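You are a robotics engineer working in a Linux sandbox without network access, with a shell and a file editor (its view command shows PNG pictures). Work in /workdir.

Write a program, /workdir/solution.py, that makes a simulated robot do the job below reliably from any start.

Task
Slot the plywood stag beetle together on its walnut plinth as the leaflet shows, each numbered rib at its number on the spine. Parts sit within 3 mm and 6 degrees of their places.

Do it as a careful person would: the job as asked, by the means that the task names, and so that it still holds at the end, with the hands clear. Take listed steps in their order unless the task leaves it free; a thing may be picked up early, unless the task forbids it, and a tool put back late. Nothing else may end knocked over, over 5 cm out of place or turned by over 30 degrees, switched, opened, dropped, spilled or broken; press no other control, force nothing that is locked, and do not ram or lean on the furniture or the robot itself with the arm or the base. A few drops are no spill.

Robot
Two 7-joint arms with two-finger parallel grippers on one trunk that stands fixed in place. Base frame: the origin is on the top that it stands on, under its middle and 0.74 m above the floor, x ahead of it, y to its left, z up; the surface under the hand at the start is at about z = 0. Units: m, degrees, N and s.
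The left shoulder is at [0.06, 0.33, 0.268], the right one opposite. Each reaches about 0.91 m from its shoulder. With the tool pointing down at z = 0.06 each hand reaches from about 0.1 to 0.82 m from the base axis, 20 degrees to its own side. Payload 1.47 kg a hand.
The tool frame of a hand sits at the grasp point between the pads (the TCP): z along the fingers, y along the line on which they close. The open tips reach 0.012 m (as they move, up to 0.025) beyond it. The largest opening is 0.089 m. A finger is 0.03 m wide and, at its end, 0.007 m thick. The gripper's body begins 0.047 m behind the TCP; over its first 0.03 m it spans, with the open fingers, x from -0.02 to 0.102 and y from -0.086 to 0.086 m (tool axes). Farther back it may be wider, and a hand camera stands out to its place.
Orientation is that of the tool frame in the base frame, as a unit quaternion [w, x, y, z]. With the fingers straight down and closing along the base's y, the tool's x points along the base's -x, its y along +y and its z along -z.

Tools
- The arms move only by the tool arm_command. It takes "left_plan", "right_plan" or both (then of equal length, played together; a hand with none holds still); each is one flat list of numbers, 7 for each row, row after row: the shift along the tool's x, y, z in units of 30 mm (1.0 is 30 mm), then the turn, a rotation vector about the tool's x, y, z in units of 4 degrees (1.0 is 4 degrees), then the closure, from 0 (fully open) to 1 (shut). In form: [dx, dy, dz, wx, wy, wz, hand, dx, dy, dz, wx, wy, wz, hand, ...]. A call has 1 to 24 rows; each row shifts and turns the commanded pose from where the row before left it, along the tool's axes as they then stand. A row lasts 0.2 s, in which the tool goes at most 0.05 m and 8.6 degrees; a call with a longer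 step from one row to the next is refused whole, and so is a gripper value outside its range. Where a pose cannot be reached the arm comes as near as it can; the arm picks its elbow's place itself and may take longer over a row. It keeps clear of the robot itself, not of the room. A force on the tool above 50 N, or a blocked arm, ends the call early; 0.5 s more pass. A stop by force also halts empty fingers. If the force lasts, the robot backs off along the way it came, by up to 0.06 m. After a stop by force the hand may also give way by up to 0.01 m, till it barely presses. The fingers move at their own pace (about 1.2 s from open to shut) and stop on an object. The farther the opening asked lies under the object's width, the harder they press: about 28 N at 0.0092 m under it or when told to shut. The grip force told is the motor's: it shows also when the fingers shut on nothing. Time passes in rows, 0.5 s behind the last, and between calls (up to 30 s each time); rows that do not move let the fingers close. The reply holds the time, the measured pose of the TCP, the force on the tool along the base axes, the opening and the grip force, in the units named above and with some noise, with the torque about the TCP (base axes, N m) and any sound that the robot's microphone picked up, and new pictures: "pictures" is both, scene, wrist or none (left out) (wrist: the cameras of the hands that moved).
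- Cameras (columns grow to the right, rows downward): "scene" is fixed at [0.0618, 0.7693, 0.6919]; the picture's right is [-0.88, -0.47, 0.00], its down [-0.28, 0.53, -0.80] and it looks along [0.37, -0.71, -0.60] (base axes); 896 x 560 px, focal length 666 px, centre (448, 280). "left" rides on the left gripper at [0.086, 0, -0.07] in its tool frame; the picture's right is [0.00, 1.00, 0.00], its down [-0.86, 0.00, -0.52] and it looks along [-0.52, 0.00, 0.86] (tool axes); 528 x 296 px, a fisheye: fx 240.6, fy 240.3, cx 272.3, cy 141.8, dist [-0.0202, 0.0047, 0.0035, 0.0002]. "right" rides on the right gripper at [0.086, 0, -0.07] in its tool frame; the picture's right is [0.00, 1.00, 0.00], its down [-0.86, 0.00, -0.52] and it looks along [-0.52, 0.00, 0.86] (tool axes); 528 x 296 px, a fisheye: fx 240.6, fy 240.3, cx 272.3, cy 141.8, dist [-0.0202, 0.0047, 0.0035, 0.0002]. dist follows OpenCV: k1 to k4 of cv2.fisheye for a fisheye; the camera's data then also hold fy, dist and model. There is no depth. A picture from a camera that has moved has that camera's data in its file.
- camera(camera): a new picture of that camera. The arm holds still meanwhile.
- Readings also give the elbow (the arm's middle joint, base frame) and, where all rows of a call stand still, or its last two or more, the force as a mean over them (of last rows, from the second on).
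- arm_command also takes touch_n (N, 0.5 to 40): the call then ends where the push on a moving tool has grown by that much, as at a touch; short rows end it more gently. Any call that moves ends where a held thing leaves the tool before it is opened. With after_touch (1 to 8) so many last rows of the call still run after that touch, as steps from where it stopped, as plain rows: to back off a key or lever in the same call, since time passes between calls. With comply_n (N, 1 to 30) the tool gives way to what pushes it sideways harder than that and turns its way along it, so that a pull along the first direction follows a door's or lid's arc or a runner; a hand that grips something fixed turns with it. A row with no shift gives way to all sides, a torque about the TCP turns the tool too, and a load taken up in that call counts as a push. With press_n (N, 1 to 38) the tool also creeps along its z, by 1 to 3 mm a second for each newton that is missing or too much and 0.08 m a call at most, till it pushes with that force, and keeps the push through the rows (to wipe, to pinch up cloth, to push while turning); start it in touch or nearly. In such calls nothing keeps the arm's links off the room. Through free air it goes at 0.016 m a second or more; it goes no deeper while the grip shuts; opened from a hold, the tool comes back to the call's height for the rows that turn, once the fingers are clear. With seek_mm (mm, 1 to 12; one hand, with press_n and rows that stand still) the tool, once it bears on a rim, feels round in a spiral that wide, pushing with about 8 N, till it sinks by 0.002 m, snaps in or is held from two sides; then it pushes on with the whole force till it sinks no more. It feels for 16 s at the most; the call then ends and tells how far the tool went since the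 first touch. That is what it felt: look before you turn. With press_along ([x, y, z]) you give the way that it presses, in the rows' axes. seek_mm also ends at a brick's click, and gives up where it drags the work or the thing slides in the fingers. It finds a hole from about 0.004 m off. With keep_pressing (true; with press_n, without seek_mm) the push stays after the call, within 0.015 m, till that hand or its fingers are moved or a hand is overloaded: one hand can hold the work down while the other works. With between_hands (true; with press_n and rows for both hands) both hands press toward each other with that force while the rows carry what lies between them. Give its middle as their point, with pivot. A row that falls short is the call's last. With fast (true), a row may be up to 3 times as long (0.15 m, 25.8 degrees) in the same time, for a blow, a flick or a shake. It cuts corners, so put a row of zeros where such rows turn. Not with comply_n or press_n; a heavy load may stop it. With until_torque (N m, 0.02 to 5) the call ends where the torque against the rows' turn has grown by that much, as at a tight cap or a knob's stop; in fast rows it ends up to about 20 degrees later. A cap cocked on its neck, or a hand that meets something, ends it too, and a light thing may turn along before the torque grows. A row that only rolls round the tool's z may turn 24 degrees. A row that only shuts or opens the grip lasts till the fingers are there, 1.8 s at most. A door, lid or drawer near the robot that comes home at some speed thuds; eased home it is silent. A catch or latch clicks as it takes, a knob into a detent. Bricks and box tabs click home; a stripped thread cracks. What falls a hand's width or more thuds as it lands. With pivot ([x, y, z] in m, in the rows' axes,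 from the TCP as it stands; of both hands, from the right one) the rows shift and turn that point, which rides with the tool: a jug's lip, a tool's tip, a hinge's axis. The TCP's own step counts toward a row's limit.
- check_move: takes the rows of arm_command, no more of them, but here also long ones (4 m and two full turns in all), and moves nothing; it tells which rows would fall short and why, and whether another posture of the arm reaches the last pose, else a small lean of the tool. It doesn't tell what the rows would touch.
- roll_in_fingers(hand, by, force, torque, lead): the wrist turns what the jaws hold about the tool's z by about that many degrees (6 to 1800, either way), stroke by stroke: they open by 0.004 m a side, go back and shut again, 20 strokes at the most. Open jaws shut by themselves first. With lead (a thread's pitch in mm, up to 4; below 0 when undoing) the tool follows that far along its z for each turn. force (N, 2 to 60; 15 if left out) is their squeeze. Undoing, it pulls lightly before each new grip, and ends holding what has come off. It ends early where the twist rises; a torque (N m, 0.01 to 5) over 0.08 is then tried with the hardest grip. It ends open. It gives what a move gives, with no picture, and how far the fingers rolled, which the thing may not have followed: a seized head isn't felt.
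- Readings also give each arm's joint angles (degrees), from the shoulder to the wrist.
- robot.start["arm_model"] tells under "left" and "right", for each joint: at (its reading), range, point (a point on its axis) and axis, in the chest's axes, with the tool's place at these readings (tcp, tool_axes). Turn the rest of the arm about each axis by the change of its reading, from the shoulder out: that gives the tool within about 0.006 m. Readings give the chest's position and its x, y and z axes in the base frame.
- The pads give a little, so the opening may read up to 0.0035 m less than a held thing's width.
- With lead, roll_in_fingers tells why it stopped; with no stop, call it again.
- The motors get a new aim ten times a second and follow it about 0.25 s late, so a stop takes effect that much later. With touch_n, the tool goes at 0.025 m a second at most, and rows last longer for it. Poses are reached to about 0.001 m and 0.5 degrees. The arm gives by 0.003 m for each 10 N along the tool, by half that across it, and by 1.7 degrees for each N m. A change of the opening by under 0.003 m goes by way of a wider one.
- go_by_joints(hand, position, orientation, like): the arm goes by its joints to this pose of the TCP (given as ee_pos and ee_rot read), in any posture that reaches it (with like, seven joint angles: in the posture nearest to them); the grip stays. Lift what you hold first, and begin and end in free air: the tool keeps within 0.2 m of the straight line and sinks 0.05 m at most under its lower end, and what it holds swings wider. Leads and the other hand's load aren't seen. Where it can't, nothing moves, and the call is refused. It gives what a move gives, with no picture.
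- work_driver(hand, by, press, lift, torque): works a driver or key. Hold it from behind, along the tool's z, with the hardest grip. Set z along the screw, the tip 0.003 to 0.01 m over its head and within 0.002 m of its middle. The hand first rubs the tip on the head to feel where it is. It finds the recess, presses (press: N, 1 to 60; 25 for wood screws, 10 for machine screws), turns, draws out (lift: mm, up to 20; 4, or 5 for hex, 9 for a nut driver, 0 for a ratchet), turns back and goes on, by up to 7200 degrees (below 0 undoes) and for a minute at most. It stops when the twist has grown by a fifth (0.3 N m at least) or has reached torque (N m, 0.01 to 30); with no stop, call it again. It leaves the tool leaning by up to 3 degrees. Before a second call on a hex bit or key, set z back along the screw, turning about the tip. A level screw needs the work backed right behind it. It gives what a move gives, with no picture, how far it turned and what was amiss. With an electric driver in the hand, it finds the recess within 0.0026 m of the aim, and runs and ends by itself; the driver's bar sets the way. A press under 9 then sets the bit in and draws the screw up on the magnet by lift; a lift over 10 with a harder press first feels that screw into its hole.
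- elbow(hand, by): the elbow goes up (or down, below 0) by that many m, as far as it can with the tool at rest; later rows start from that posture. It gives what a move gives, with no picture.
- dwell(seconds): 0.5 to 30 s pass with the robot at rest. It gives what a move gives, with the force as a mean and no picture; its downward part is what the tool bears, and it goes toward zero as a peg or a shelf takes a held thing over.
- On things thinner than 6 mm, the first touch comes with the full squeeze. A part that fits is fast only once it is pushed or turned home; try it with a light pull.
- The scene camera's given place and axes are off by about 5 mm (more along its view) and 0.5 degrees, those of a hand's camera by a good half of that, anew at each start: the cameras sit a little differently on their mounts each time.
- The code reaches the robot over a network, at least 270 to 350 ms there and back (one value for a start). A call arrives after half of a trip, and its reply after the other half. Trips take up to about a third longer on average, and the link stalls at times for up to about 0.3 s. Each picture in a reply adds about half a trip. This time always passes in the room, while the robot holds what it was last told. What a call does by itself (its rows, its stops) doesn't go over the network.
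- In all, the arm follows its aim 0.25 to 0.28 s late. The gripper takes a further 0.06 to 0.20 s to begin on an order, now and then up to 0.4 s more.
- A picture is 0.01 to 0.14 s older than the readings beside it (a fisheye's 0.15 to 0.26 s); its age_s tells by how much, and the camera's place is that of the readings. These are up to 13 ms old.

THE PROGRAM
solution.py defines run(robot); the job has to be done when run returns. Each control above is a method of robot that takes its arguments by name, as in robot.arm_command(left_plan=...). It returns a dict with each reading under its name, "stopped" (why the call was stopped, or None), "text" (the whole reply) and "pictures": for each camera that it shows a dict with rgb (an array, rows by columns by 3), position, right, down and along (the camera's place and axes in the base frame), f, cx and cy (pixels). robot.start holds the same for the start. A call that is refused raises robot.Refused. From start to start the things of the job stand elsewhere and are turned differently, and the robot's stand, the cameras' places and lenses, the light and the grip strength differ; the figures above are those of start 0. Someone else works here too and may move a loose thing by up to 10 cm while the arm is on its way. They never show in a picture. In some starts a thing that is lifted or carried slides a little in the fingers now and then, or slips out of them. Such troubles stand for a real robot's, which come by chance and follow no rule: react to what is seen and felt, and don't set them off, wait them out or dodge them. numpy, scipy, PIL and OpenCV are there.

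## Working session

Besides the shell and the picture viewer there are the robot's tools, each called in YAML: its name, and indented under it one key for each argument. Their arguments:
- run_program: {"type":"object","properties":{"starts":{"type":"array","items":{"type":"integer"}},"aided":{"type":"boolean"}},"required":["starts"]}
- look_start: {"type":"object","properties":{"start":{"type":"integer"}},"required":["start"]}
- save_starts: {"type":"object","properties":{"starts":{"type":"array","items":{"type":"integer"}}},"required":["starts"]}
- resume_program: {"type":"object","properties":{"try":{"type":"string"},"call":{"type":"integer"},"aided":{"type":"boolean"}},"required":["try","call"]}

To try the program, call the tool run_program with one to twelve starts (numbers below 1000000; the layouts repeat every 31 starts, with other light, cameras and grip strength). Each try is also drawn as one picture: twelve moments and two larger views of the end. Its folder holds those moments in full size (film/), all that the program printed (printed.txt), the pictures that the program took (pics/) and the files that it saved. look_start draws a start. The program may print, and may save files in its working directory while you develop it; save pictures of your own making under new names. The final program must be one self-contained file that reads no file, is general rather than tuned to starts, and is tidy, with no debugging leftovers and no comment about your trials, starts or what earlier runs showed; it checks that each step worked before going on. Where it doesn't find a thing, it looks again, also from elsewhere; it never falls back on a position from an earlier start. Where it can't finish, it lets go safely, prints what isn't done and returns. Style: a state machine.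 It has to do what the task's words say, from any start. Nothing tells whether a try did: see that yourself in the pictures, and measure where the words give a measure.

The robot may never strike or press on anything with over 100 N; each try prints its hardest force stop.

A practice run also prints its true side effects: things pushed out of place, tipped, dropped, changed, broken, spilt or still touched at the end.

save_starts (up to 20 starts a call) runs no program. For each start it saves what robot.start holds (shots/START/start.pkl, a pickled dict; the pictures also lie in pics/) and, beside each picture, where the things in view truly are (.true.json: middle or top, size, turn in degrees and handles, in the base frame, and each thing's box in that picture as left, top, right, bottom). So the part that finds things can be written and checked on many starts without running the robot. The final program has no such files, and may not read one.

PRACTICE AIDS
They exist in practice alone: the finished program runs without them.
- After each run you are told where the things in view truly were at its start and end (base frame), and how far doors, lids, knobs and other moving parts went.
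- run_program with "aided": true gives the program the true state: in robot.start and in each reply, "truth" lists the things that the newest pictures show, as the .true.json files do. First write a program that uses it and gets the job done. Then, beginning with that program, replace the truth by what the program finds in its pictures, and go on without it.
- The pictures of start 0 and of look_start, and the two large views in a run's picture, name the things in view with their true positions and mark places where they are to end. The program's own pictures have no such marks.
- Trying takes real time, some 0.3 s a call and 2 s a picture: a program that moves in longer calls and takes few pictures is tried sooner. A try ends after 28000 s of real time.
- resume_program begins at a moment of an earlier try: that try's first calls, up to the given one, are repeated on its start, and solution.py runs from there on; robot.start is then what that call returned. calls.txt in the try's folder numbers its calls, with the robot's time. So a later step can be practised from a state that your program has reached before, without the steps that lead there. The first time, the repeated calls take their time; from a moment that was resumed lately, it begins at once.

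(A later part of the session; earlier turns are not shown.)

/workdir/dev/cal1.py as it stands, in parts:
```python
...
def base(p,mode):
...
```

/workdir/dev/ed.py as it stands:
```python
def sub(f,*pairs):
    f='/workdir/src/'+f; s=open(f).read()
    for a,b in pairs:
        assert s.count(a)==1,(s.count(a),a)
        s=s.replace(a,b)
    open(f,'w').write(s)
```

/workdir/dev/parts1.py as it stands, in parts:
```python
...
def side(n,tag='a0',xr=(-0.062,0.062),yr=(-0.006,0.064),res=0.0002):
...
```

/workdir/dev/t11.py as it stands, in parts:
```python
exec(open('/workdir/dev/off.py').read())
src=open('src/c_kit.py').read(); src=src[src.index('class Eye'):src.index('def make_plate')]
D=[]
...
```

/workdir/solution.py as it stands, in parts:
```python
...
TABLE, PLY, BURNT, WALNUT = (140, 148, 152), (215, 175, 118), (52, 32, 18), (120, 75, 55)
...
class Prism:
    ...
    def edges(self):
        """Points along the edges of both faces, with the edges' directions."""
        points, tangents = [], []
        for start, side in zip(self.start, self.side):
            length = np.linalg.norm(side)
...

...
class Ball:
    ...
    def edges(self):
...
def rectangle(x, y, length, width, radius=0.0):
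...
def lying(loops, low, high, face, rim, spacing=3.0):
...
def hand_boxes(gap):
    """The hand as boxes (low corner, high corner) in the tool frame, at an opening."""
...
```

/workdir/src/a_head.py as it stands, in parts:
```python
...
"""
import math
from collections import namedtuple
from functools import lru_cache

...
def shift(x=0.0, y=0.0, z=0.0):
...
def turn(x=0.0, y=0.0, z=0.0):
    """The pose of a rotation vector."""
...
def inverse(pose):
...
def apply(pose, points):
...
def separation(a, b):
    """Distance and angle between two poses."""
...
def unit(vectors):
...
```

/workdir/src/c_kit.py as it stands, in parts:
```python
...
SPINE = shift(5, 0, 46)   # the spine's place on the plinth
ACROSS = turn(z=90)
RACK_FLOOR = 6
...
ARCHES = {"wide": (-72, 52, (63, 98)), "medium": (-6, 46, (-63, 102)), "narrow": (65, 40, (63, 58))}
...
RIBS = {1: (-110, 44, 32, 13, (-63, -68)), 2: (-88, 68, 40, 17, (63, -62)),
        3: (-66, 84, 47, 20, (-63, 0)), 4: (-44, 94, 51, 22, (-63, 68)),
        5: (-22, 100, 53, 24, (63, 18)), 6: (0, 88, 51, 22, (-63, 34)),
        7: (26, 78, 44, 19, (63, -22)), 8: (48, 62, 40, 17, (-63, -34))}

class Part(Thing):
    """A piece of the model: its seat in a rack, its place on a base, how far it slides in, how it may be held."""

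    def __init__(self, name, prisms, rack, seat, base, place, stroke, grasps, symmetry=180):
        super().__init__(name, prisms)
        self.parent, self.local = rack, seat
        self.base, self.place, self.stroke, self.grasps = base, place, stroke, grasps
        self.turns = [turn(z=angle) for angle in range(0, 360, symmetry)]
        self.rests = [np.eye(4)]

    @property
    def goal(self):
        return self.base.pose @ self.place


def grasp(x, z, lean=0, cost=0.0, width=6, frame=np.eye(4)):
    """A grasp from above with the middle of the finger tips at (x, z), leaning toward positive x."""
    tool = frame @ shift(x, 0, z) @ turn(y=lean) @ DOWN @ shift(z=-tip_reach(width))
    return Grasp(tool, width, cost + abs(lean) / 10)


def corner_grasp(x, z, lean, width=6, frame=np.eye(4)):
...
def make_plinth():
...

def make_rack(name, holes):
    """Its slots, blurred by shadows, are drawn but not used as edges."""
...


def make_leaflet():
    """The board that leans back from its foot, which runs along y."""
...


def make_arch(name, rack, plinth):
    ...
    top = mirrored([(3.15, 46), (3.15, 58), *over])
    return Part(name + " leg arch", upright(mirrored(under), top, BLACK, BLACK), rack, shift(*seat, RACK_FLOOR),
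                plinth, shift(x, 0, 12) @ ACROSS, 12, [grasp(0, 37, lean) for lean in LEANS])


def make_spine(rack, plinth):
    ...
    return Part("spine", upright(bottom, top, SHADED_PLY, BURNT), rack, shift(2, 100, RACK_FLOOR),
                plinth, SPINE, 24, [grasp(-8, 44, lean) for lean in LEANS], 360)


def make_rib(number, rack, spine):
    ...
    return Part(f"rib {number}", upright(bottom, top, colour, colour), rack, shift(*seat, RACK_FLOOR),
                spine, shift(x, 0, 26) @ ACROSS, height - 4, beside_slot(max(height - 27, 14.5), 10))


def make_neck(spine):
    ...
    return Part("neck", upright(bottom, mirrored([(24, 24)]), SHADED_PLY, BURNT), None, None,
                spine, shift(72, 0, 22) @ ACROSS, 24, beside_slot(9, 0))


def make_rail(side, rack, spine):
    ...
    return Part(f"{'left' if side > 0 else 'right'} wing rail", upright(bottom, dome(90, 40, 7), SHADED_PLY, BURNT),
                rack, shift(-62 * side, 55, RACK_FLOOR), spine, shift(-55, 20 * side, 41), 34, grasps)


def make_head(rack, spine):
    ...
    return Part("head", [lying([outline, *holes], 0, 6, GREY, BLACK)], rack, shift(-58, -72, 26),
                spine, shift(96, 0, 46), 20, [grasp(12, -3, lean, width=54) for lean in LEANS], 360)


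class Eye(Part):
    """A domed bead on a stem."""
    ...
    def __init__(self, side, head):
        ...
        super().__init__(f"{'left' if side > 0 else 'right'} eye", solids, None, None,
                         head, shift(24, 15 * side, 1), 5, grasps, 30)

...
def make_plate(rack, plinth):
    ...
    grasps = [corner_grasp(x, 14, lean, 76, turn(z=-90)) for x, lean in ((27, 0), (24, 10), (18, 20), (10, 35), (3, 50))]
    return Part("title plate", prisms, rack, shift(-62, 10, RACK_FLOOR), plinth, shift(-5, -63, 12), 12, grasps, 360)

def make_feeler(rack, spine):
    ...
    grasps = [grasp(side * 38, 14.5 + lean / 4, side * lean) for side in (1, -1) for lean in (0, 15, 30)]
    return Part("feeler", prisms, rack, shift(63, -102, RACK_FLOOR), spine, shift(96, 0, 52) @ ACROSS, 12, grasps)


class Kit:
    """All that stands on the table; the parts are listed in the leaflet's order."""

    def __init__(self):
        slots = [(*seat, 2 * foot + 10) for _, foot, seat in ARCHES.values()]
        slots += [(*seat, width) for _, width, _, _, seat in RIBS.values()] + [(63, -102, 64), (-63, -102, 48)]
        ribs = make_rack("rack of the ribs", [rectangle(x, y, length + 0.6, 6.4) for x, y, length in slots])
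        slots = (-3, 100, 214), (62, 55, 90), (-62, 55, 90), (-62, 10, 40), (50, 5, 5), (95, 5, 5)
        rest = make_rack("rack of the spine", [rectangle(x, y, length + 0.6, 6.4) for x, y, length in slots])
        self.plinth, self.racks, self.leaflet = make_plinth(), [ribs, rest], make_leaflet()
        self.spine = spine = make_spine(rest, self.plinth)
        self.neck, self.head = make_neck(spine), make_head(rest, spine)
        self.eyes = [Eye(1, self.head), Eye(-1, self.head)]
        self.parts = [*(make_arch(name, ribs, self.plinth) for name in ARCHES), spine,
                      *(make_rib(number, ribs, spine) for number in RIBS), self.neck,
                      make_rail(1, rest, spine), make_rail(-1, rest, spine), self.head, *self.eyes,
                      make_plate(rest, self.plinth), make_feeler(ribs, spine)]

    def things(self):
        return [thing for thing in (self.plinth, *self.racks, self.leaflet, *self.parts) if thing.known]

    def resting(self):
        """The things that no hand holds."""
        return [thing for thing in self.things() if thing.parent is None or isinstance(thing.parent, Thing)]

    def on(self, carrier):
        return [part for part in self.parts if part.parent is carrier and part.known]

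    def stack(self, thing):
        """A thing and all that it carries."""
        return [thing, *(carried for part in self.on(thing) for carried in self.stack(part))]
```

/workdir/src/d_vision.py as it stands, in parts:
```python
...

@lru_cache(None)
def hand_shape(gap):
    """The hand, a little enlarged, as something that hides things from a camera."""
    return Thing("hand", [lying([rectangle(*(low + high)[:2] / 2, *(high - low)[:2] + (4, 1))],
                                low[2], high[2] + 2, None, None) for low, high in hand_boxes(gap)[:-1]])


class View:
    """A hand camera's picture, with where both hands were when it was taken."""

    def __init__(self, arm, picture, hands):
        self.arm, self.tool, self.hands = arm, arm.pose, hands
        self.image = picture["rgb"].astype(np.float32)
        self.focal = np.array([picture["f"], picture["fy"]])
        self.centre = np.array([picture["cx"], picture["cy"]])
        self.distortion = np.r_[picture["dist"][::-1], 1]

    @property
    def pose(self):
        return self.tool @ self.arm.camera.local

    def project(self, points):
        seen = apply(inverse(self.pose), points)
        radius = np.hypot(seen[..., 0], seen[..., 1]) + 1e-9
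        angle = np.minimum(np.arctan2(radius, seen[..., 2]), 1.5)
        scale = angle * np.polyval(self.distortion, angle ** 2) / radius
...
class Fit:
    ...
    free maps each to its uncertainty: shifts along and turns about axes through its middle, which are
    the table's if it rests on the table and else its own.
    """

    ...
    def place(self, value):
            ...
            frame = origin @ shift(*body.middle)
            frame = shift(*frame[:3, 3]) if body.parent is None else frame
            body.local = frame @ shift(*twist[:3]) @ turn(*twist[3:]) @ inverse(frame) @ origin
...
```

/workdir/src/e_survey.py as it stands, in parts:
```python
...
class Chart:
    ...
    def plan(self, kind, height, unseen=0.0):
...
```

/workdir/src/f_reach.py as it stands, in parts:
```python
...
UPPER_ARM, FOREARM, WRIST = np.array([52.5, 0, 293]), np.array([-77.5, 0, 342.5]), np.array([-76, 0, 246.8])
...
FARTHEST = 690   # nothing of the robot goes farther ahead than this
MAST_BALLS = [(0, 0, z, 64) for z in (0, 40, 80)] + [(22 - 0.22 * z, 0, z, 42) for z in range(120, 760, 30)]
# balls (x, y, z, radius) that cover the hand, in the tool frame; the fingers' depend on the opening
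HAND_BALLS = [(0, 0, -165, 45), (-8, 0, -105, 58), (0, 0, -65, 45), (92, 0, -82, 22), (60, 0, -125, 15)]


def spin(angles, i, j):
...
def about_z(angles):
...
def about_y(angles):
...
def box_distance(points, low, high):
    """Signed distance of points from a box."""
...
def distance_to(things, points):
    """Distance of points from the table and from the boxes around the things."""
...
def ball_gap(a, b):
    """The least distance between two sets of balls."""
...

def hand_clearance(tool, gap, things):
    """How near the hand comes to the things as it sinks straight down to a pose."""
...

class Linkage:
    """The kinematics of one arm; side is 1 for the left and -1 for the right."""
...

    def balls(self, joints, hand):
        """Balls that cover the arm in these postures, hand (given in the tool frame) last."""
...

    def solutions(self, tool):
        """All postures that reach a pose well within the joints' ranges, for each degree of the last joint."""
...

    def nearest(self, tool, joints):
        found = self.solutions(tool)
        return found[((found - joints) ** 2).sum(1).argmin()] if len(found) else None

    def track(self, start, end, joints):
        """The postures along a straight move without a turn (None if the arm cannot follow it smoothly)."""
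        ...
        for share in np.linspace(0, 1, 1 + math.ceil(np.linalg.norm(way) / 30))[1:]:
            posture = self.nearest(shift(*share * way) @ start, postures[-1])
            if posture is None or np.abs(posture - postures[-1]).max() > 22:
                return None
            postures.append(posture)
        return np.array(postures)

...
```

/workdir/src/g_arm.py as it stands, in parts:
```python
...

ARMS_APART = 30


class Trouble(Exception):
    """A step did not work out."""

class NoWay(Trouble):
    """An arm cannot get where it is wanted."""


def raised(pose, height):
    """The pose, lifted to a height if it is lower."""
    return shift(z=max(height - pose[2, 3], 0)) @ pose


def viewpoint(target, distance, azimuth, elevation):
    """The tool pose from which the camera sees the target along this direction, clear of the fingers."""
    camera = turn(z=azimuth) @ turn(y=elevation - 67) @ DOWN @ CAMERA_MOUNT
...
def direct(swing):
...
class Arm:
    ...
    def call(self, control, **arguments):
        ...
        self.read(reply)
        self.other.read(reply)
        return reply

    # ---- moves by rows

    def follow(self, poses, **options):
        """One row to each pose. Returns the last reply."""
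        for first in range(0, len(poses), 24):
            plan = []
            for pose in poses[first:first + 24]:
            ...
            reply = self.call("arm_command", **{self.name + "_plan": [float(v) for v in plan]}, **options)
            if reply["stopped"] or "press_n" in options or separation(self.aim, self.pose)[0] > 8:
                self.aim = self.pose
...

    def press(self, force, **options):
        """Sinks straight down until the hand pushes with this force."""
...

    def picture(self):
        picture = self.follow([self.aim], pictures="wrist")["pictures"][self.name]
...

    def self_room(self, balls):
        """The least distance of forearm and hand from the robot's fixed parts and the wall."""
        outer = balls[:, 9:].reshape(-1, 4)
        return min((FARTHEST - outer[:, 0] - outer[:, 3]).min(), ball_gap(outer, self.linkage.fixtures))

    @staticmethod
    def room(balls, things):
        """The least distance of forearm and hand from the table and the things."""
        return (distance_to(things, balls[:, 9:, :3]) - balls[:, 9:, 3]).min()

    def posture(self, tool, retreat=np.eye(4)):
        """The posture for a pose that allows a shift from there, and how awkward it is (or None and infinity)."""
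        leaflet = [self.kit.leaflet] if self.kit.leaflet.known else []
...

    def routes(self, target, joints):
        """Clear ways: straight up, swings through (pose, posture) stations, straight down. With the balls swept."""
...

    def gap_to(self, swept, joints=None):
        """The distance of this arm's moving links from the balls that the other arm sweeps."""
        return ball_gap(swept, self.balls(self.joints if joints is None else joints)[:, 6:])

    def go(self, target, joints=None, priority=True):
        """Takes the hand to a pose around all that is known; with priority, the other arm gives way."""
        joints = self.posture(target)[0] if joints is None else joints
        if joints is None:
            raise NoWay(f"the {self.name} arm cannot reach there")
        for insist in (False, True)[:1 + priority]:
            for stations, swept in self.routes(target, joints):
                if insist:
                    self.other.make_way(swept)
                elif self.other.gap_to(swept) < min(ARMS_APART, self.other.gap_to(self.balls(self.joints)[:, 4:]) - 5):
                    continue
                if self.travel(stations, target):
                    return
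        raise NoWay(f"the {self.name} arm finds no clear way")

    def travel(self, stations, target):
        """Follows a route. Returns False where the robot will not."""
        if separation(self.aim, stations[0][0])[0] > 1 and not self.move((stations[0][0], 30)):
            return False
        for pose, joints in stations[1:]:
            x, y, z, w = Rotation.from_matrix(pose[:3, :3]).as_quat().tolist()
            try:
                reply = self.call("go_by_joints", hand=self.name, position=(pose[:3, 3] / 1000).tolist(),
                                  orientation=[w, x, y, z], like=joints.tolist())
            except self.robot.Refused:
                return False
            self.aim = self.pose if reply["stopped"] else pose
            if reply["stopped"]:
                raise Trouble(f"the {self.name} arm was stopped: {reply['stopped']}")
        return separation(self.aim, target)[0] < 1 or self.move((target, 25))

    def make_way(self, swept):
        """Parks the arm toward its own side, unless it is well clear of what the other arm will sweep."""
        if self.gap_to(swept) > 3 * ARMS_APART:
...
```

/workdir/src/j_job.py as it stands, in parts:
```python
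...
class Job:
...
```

View /workdir/pics/a.png

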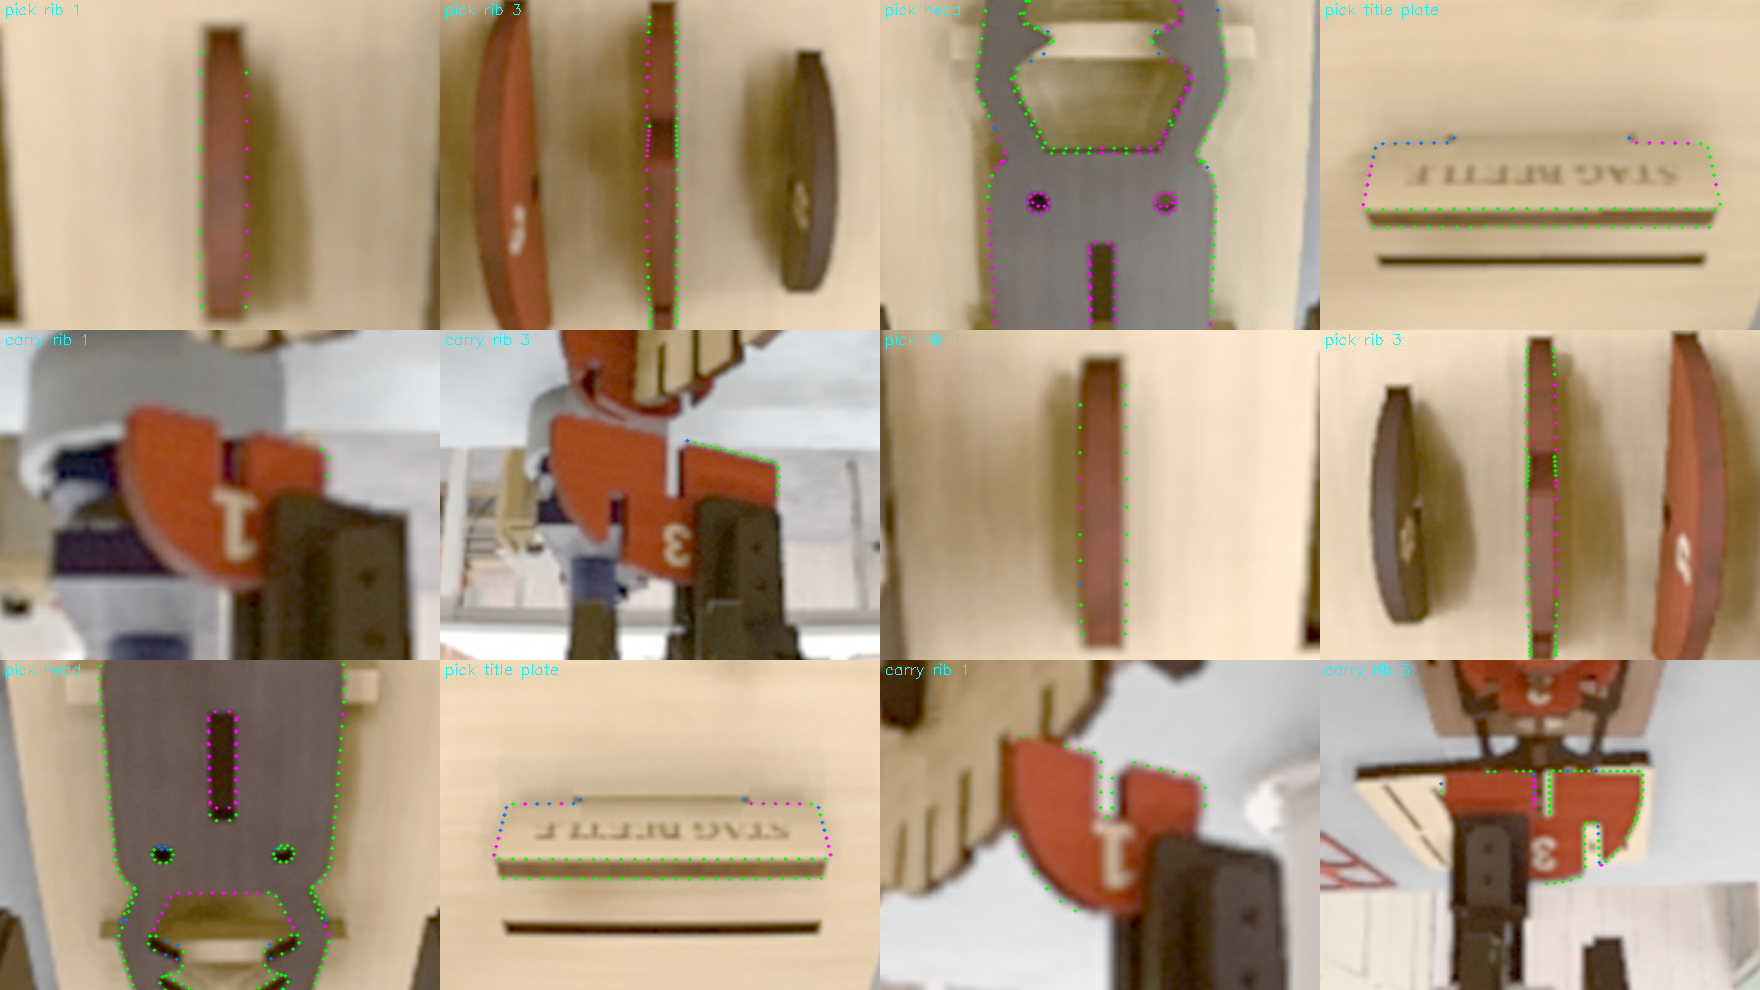

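```bash
cd /workdir && python - <<'EOF'
import sys,re; sys.path.insert(0,'dev')
from ed import sub
sub('b_shapes.py',('''        """Points along the edges of both faces, with the edges' directions."""
        points, tangents = [], []
''','''        """Points along the edges through the corners and around both faces, with the edges' directions."""
        points = [(*corner, w * self.half) for corner in self.start for w in (-0.4, 0.4)]
        tangents = [(0, 0, 1)] * len(points)
'''))
sub('d_vision.py',("""    the table's if it rests on the table and else its own.
""","""    its own if another thing carries it, and else those of the table or the hand.
"""),("frame = shift(*frame[:3, 3]) if body.parent is None else frame","frame = frame if isinstance(body.parent, Thing) else shift(*frame[:3, 3])"))

s=open('src/f_reach.py').read()
i=s.index("    def balls(self, joints, hand):"); j=s.index("    def solutions(")
s=s[:i]+'''    def frames(self, joints):
        """Origins and axes of the upper arm, the forearm, the wrist and the tool in these postures."""
        q = np.atleast_2d(joints) * self.signs
        upper = about_z(q[:, 0]) @ about_y(q[:, 1]) @ about_z(q[:, 2])
        fore = upper @ about_y(q[:, 3])
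        last = fore @ about_z(q[:, 4]) @ about_y(q[:, 5])
        elbow = self.shoulder + upper @ UPPER_ARM
        wrist = elbow + fore @ FOREARM
        return [(np.broadcast_to(self.shoulder, elbow.shape), upper), (elbow, fore), (wrist, last),
                (wrist + last @ WRIST, last @ about_z(q[:, 6] + 180))]

    def tool(self, joints):
        origins, axes = self.frames(joints)[-1]
        return np.vstack([np.c_[axes[0], origins[0]], (0, 0, 0, 1)])

    def balls(self, joints, hand):
        """Balls that cover the arm in these postures, those of the hand (given in the tool frame) last."""
        links = [np.array(balls, float) for balls in (*LINK_BALLS, hand)]
        centres = np.hstack([origin[:, None] + balls[:, :3] @ axes.transpose(0, 2, 1)
                             for (origin, axes), balls in zip(self.frames(joints), links)])
        return np.dstack([centres, np.broadcast_to(np.vstack(links)[:, 3], centres.shape[:2])])

'''+s[j:]
s=s.replace('''# balls (x, y, z, radius) that cover the hand, in the tool frame; the fingers' depend on the opening
''','''LINK_BALLS = ([(0, 0, 0, 100), (0, 0, 90, 95), (10, 0, 190, 70), (52, 0, 293, 95)],
              [(-60, 0, 70, 85), (-77, 0, 160, 55), (-77, 0, 250, 65), (-77, 0, 342, 70)], [(-76, 0, 20, 55)])
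''').replace("MAST_BALLS = ","# balls (x, y, z, radius) that cover the camera mast, the arm's links, and the hand without its fingers\nMAST_BALLS = ")
s=s.replace('''(60, 0, -125, 15)]
''','''(60, 0, -125, 15)]
BEYOND_SHOULDER, BEYOND_ELBOW = np.s_[:, 2:], np.s_[:, 5:]   # of an arm's balls
''')
s=s.replace('''    def nearest(self, tool, joints):
        found = self.solutions(tool)
        return found[((found - joints) ** 2).sum(1).argmin()] if len(found) else None

''','').replace('''            posture = self.nearest(shift(*share * way) @ start, postures[-1])
            if posture is None or np.abs(posture - postures[-1]).max() > 22:
                return None
            postures.append(posture)
''','''            found = self.solutions(shift(*share * way) @ start)
            steps = np.linalg.norm(found - postures[-1], axis=1)
            if steps.min(initial=360) > 30:
                return None
            postures.append(found[steps.argmin()])
''')
i=s.index("def hand_clearance("); j=s.index("class Linkage")
s=s[:i]+'''@lru_cache(None)
def hand_points(gap):
    """Points on the edges and faces of the hand's boxes."""
    return np.vstack([list(itertools.product(*np.linspace(low, high, 4).T)) for low, high in hand_boxes(gap)])


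def hand_distance(tool, gap, points):
    """How near a hand is to the nearest of these points, up to 10 mm."""
    boxes = hand_boxes(round(gap))
    return box_distance(apply(inverse(tool), points)[:, None], boxes[:, 0], boxes[:, 1]).min(initial=10)


def hand_clearance(tool, gap, things):
    """How near the hand comes to the things as it sinks straight down to a pose."""
    hand = apply(tool, hand_points(round(gap)))
    clearance = distance_to([thing for thing in things if not isinstance(thing, Part)], hand).min()
    if clearance < 0:
        return clearance
    points = np.vstack([apply(thing.pose, thing.points) for thing in things])
    points = points[((points > hand.min(0) - 10) & (points < hand.max(0) + 10)).all(1)]
    points = np.vstack([points - (0, 0, rise) for rise in (0, 10, 25, 45)])
    return min(clearance, hand_distance(tool, gap, points[points[:, 2] > hand[:, 2].min() - 10]))


'''+s[j:]
open('src/f_reach.py','w').write(s)
sub('a_head.py',("import math\nfrom collections import namedtuple\n","import itertools\nimport math\nfrom collections import Counter, namedtuple\nfrom contextlib import contextmanager\n"),("from functools import lru_cache","from functools import lru_cache, partial"))

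s=open('src/g_arm.py').read()
i=s.index("    def press(self"); j=s.index("    def picture(self)")
s=s[:i]+'''    def lower(self, target, stroke, force):
        """Feels its way down to a pose, easing off and trying a little aside wherever it is held up."""
        centre, depth, stuck = np.zeros(2), stroke, 0
        while stuck < 9:
            aside = centre + 0.4 * math.sqrt(max(stuck - 1, 0)) * about_z(137.5 * stuck)[:2, 0]
            eased = shift(*aside, (self.pose - target)[2, 3] + 2.5) @ target
            if stuck:
                self.move((eased, 1.5))
            self.move((shift(*aside, -0.7) @ target, 1.2), touch_n=force)
            *offset, height = (self.pose - target)[:3, 3]
            if height < (1.1 if stuck < 2 else 2):
                return True
            stuck += 1
            if height < depth - 2:
                centre, depth, stuck = offset + GIVE * self.force[:2], height, 0
        return False

'''+s[j:]
i=s.index("    def self_room(self"); j=s.index("    def posture(")
s=s[:i]+'''    def self_room(self, balls):
        """The least distance of forearm and hand from the robot's fixed parts and the wall."""
        outer = balls[BEYOND_ELBOW]
        return min((FARTHEST - outer[..., 0] - outer[..., 3]).min(), ball_gap(outer, self.linkage.fixtures))

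    @staticmethod
    def room(balls, things):
        """The least distance of forearm and hand from the table and the things."""
        outer = balls[BEYOND_ELBOW]
        return (distance_to(things, outer[..., :3]) - outer[..., 3]).min()

'''+s[j:]
i=s.index("    def routes(self"); j=s.index("    def gap_to(")
s=s[:i]+'''    def swing(self, start, end):
        """The balls swept between two postures, and the stops that keep the TCP near straight lines."""
        swept = self.balls(np.linspace(start, end, 3 + int(np.abs(start - end).max() / 3)))
        if direct(swept):
            return swept, [end]
        middle = (start + end) / 2
        return swept, self.swing(start, middle)[1] + self.swing(middle, end)[1]

    def routes(self, target, joints):
        """Clear ways: straight up to a pose, swings through postures, straight down. With the balls swept."""
        for height, detour in ((0, 0), (150, 0), (190, 0), (240, 0), (280, 0), (150, 1), (250, 1), (330, 0), (0, 1)):
            ends = raised(self.aim, height), raised(target, height)
            tracks = self.linkage.track(self.aim, ends[0], self.joints), self.linkage.track(target, ends[1], joints)
            if tracks[0] is None or tracks[1] is None:
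                continue
            postures = [track[-1] for track in tracks]
            if detour:
                postures.insert(1, self.detour(np.mean(postures, axis=0)))
            swings, stops = zip(*map(self.swing, postures, postures[1:]))
            swept = np.vstack([self.balls(tracks[0]), *swings, self.balls(tracks[1])])
            if (self.room(np.vstack(swings), self.kit.resting()) > 8
                    and self.self_room(swept) > min(self.self_room(swept[:1]) - 2, -3)):
                yield ends, sum(stops, []), swept

    def detour(self, joints):
        """A posture with the hand upright and high in the middle of the reach, toward where this one points."""
        return np.array([joints[0] + joints[2], -25, 0, 125, 0, 80, joints[6]])

'''+s[j:]
i=s.index("    def go(self"); j=s.index("    def make_way(")
s=s[:i]+'''    def go(self, target, joints=None, priority=True):
        """Takes the hand to a pose around all that is known; with priority, the other arm gives way."""
        joints = self.posture(target)[0] if joints is None else joints
        if joints is None:
            raise NoWay(f"the {self.name} arm cannot reach there")
        apart = min(ARMS_APART, self.other.gap_to(self.balls(self.joints)) - 5)
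        for insist in (False, True)[:1 + priority]:
            for ends, stops, swept in self.routes(target, joints):
                if insist:
                    self.other.make_way(swept)
                elif self.other.gap_to(swept) < apart:
                    continue
                if self.travel(ends, stops, target):
                    return
        raise NoWay(f"the {self.name} arm finds no clear way")

    def travel(self, ends, stops, target):
        """Follows a route. Returns False where the robot will not."""
        if separation(self.aim, ends[0])[0] > 1 and not self.move((ends[0], 30)):
            return False
        for pose, joints in zip([*map(self.linkage.tool, stops[:-1]), ends[1]], stops):
            x, y, z, w = Rotation.from_matrix(pose[:3, :3]).as_quat().tolist()
            try:
                reply = self.call("go_by_joints", hand=self.name, position=(pose[:3, 3] / 1000).tolist(),
                                  orientation=[w, x, y, z], like=joints.tolist())
            except self.robot.Refused:
                return False
            if reply["stopped"]:
                raise Trouble(f"the {self.name} arm was stopped: {reply['stopped']}")
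            self.aim = pose
        return separation(self.aim, target)[0] < 1 or self.move((target, 15))

'''+s[j:]
s=s.replace("joints is None else joints)[:, 6:])","joints is None else joints)[BEYOND_SHOULDER])")
s=s.replace('''        self.other.read(reply)
        return reply
''','''        self.other.read(reply)
        if reply["stopped"]:
            self.aim = self.pose
        for arm in (self, self.other):
            if self.kit.on(arm) and arm.gap < 2.5:
                self.aim = self.pose
                raise Lost(self.kit.on(arm)[0], "has left the fingers")
        return reply
''').replace('''reply["stopped"] or "press_n" in options or separation''','''reply["stopped"] or separation''')
s=s.replace('''class NoWay(Trouble):
    """An arm cannot get where it is wanted."""
''','''class NoWay(Trouble):
    """An arm cannot get where it is wanted."""


class Lost(Trouble):
    """A thing is not where it was believed to be."""

    def __init__(self, thing, how="is not where it was"):
        super().__init__(f"the {thing.name} {how}")
        self.thing = thing
''').replace("ARMS_APART = 30\n","ARMS_APART = 30\nGIVE = 0.15   # mm by which a hand yields sideways to a newton\n")
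open('src/g_arm.py','w').write(s)

sub('c_kit.py',('''

class Part(Thing):
    """A piece of the model: its seat in a rack, its place on a base, how far it slides in, how it may be held."""

    def __init__(self, name, prisms, rack, seat, base, place, stroke, grasps, symmetry=180):
        super().__init__(name, prisms)
        self.parent, self.local = rack, seat
        self.base, self.place, self.stroke, self.grasps = base, place, stroke, grasps
        self.turns = [turn(z=angle) for angle in range(0, 360, symmetry)]
        self.rests = [np.eye(4)]

    @property
    def goal(self):
        return self.base.pose @ self.place
''','''

class Seat(namedtuple("Seat", "base place stroke")):
    """A place for a part on a base, and how far the part slides down into it."""

    @property
    def pose(self):
        return self.base.pose @ self.place


class Part(Thing):
    """A piece of the model: where a rack holds it, its seat in the model, how it may be held."""

    def __init__(self, name, prisms, rack, place, goal, grasps, symmetry=180):
        super().__init__(name, prisms)
        self.parent, self.local, self.goal, self.grasps = rack, place, goal, grasps
        self.turns = [turn(z=angle) for angle in range(0, 360, symmetry)]   # that leave it looking the same
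        self.rests = [np.eye(4)]
        self.stands = []   # seats in which it can be set down for a new grasp
'''),
("plinth, shift(x, 0, 12) @ ACROSS, 12, [","Seat(plinth, shift(x, 0, 12) @ ACROSS, 12), ["),
("plinth, SPINE, 24, [","Seat(plinth, SPINE, 24), ["),
("spine, shift(x, 0, 26) @ ACROSS, height - 4, ","Seat(spine, shift(x, 0, 26) @ ACROSS, height - 4), "),
("spine, shift(72, 0, 22) @ ACROSS, 24, ","Seat(spine, shift(72, 0, 22) @ ACROSS, 24), "),
("spine, shift(-55, 20 * side, 41), 34, ","Seat(spine, shift(-55, 20 * side, 41), 34), "),
("spine, shift(96, 0, 46), 20, ","Seat(spine, shift(96, 0, 46), 20), "),
("head, shift(24, 15 * side, 1), 5, ","Seat(head, shift(24, 15 * side, 1), 5), "),
("plinth, shift(-5, -63, 12), 12, grasps, 360)","\n                Seat(plinth, shift(-5, -63, 12), 12), grasps, 360)"),
("RACK_FLOOR), spine, shift(96, 0, 52) @ ACROSS, 12, ","RACK_FLOOR),\n                Seat(spine, shift(96, 0, 52) @ ACROSS, 14), "),
("RACK_FLOOR), \n","RACK_FLOOR),\n"))
s=open('src/c_kit.py').read()
i=s.index("def make_rack("); j=s.index("def make_leaflet")
s=s[:i]+'''class Rack(Thing):
    """A board with slots, each (x, y, length). Blurred by shadows, these are drawn but not used as edges."""

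    def __init__(self, name, slots):
        outline = rectangle(0, 0, 260, 250, 10)
        super().__init__(name, [lying([outline], 0, 16, PLY, BURNT, 6)])
        holes = [rectangle(x, y, length + 0.6, 6.4) for x, y, length in slots]
        self.prisms, self.slots = [lying([outline, *holes], 0, 16, PLY, BURNT)], slots

    def stands(self, part):
        foot = np.ptp(part.points[part.points[:, 2] < 10, 0])
        return [Seat(self, shift(x, y, RACK_FLOOR), 10) for x, y, length in self.slots if length > foot - 0.5]


'''+s[j:]
i=s.index("class Kit:")
s=s[:i]+'''class Kit:
    """All that stands on the table; the parts are listed in the leaflet's order."""

    def __init__(self):
        slots = [(*seat, 2 * foot + 10) for _, foot, seat in ARCHES.values()]
        slots += [(*seat, width) for _, width, _, _, seat in RIBS.values()] + [(63, -102, 64), (-63, -102, 48)]
        ribs = Rack("rack of the ribs", slots)
        rest = Rack("rack of the spine", [(-3, 100, 214), (62, 55, 90), (-62, 55, 90), (-62, 10, 40), (50, 5, 5), (95, 5, 5)])
        self.plinth, self.racks, self.leaflet = make_plinth(), [ribs, rest], make_leaflet()
        self.spine = spine = make_spine(rest, self.plinth)
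        self.neck, self.head = make_neck(spine), make_head(rest, spine)
        self.eyes = [Eye(1, self.head), Eye(-1, self.head)]
        self.parts = [*(make_arch(name, ribs, self.plinth) for name in ARCHES), spine,
                      *(make_rib(number, ribs, spine) for number in RIBS), self.neck,
                      make_rail(1, rest, spine), make_rail(-1, rest, spine), self.head, *self.eyes,
                      make_plate(rest, self.plinth), make_feeler(ribs, spine)]
        for part in self.parts:
            part.stands = ribs.stands(part) + rest.stands(part)
        spine.stands, self.head.stands = [Seat(rest, spine.local, 10)], [Seat(rest, self.head.local, 0)]
        for eye in self.eyes:
            eye.stands = [Seat(rest, shift(x, y, 11), 5) for x, y, _ in rest.slots[-2:]]

    def things(self):
        return [thing for thing in (self.plinth, *self.racks, self.leaflet, *self.parts) if thing.known]

    def resting(self, but=None):
        """The things that no hand holds."""
        return [thing for thing in self.things() if not thing.held and thing is not but]

    def on(self, carrier):
        return [part for part in self.parts if part.parent is carrier and part.known]

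    def stack(self, thing):
        """A thing and all that it carries."""
        return [thing, *(carried for part in self.on(thing) for carried in self.stack(part))]

    def vacant(self, part, seat):
        others = [other for other in self.resting(part) if isinstance(other, Part)]
        return distance_to(others, apply(seat.pose, part.points)).min() > 5

    @contextmanager
    def imagining(self, parts):
        """For the while, takes these parts to be in their places."""
        before = [(part.parent, part.local) for part in parts]
        for part in parts:
            part.parent, part.local = part.goal.base, part.goal.place
        yield
        for part, state in zip(parts, before):
            part.parent, part.local = state


'''
open('src/c_kit.py','w').write(s)
sub('b_shapes.py',('''    @property
    def centre(self):''','''    @property
    def held(self):
        return self.parent is not None and not isinstance(self.parent, Thing)

    @property
    def root(self):
        """The lowest thing of the stack that this one belongs to."""
        return self.parent.root if isinstance(self.parent, Thing) else self

    @property
    def centre(self):'''))
EOF
cat > src/i_plan.py <<'EOF'
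# ---------------------------------------------------------------- choosing hands and grasps

HOVER = 60   # how far from a part the hand pauses to look at it


class Stance(namedtuple("Stance", "cost arm grasp pose gap joints back seat taker", defaults=[None] * 8)):
    """An arm at a part that has this pose: the hand's opening, the posture, and the shift by which it draws back.

    When the arm gives the part up there, a seat takes it or the other arm in the taker's stance.
    """

    @property
    def tool(self):
        return self.pose @ self.grasp.tool

    def plus(self, cost):
        return self._replace(cost=self.cost + cost)

    def __bool__(self):
        return bool(self.cost < np.inf)

    def __lt__(self, other):
        return self.cost < other.cost


NO_STANCE = Stance(np.inf)


def both_ways(grasps):
    """Each grasp with the camera on either side, the best first; better where the camera overlooks the part."""
    tools = [(grasp, grasp.tool @ turn(z=flip)) for grasp in grasps for flip in (0, 180)]
    return sorted((grasp._replace(tool=tool, cost=grasp.cost + 0.7 * (tool[0, 3] * tool[0, 0] > 10))
                   for grasp, tool in tools), key=lambda grasp: grasp.cost)


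def opening(grasp, spare):
    return min(grasp.width + spare, 88)


def fit_together(giving, taking):
    """Whether two hands can have these grasps at once, and come and go along their fingers."""
    points = apply(giving.tool, hand_points(opening(giving, 10)))
    points = np.vstack([points + distance * way for distance in (0, 15, 30)
                        for way in (taking.tool[:3, 2], -giving.tool[:3, 2])])
    return hand_distance(taking.tool, opening(taking, 10), points) > 2.5


def meeting_poses(arm, giving, taking):
    """Poses of a part in the air, at which each of the two hands comes from about its own side."""
    backs = -giving.tool[:3, 2], -taking.tool[:3, 2]
    up, left = unit(backs[0] + backs[1]), unit(backs[0] - backs[1]) * arm.side
    level = np.eye(4)
    level[:3, :3] = np.cross(left, up), left, up
    return [shift(340, 0, 260) @ turn(z=yaw) @ turn(x=roll) @ turn(y=pitch) @ level
            for yaw in (0, 30, -30) for roll in (0, 25, -25) for pitch in (0, -35)]


class Planner:
    """Finds stances. An "onward" function tells the best way for an arm to be rid of a part in a grasp."""

    def __init__(self, kit, arms):
        self.kit, self.arms = kit, arms
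        self.failures = []   # stances that did not work

    def doubt(self, arm, tool):
        return sum(6 for failed in self.failures if failed.arm is arm and max(separation(failed.tool, tool)) < 8)

    def stance(self, arm, part, grasp, pose, spares, back):
        """The best way for an arm to have this grasp on a part at this pose, or at one that looks the same.

        spares are the amounts by which the hand may be opened wider there, the most welcome first.
        """
        best = NO_STANCE
        for twin in (pose @ symmetry for symmetry in part.turns):
            tool = twin @ grasp.tool
            joints, awkward = arm.posture(tool, back) if tool[2, 2] < -0.4 else (None, np.inf)
            awkward += self.doubt(arm, tool)
            for rank, spare in enumerate(spares):
                if awkward + rank < best.cost:
                    gap = opening(grasp, spare)
                    clearance = hand_clearance(tool, gap, self.kit.resting(part))
                    if clearance > 0.5:
                        best = min(best, Stance(awkward + rank + 4 / clearance, arm, grasp, twin, gap, joints, back))
        return best

    def pick(self, part, pose, onward):
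        """The best stance in which to take a part from this pose, the cost of going on included."""
        best = NO_STANCE
        for grasp, arm in itertools.product(both_ways(part.grasps), self.arms):
            if grasp.cost + 2 < best.cost:
                stance = self.stance(arm, part, grasp, pose, (14, 10, 6), shift(z=HOVER)).plus(grasp.cost)
                if stance < best:
                    best = min(best, stance.plus(onward(arm, part, grasp).cost))
        return best

    def to_seat(self, seats, arm, part, grasp):
        """Into the best of these seats, each given with the cost of getting from there to the goal."""
        best = NO_STANCE
        for cost, seat in seats:
            if cost < best.cost:
                stance = self.stance(arm, part, grasp, seat.pose, (7, 5), shift(z=seat.stroke + 15))
                best = min(best, stance.plus(cost)._replace(seat=seat))
        return best

    def to_other_hand(self, takings, arm, part, giving):
        """To the other arm, in the best of its grasps, each given with the cost of going on from it."""
        best = NO_STANCE
        for (cost, taking), symmetry in itertools.product(takings[arm.other], part.turns):
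            twin = taking._replace(tool=symmetry @ taking.tool)
            if cost + 5 < best.cost and fit_together(giving, twin):
                for pose in meeting_poses(arm, giving, twin):
                    giver, taker = self.in_the_air(arm, giving, pose), self.in_the_air(arm.other, twin, pose)
                    if giver and taker:
                        best = min(best, giver.plus(taker.cost + cost)._replace(taker=taker))
        return best

    def in_the_air(self, arm, grasp, pose):
        tool = pose @ grasp.tool
        back = shift(*-HOVER * tool[:3, 2])
        joints, awkward = arm.posture(tool, back)
        return Stance(awkward + self.doubt(arm, tool), arm, grasp, pose, opening(grasp, 10), joints, back)

    def stands(self, part, earlier):
        """The vacant stands, each with the cost of getting from it to the goal once the earlier parts are in."""
        vacant, onward = [seat for seat in part.stands if self.kit.vacant(part, seat)], partial(self.to_seat, [(0, part.goal)])
        with self.kit.imagining(earlier):
            costs = [DETOUR + self.pick(part, seat.pose, onward).cost for seat in vacant]
        return sorted(zip(costs, vacant), key=lambda stand: stand[0])

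    def onwards(self, part, earlier=()):
        """Ever more roundabout onward functions. With earlier parts still to be placed, none leads to the goal."""
        seats = [] if earlier else [(0, part.goal)]
        yield partial(self.to_seat, seats)
        seats = seats + self.stands(part, earlier)
        yield partial(self.to_seat, seats)
        takings = {arm: sorted(((DETOUR + grasp.cost + self.to_seat(seats, arm, part, grasp).cost, grasp)
                                for grasp in both_ways(part.grasps)), key=lambda taking: taking[0])
                   for arm in self.arms}
        yield partial(self.to_other_hand, takings)

    def first_good(self, part, earlier, plan):
        """The best of what plan makes of the onward functions, trying no more of them than is worth while."""
        best = NO_STANCE
        for number, onward in enumerate(self.onwards(part, earlier), 1):
            best = min(best, plan(onward))
            if best.cost < 8 + number * DETOUR:
                break
        return best

    def take(self, part, earlier=()):
        return self.first_good(part, earlier, partial(self.pick, part, part.pose))

    def give(self, part, grasp, earlier=()):
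        return self.first_good(part, earlier, lambda onward: onward(part.parent, part, grasp))

    def shut_in(self, part, earlier):
        """Whether no hand could get at a part any more once the earlier parts are in their places."""
        with self.kit.imagining(earlier):
            return not self.pick(part, part.pose, lambda *_: Stance(-np.inf))


EOF
sed -i 's/^HOVER = 60 .*/&\nDETOUR = 15   # the cost of a change of grasp/' src/i_plan.py
```

```text
(no output)
```

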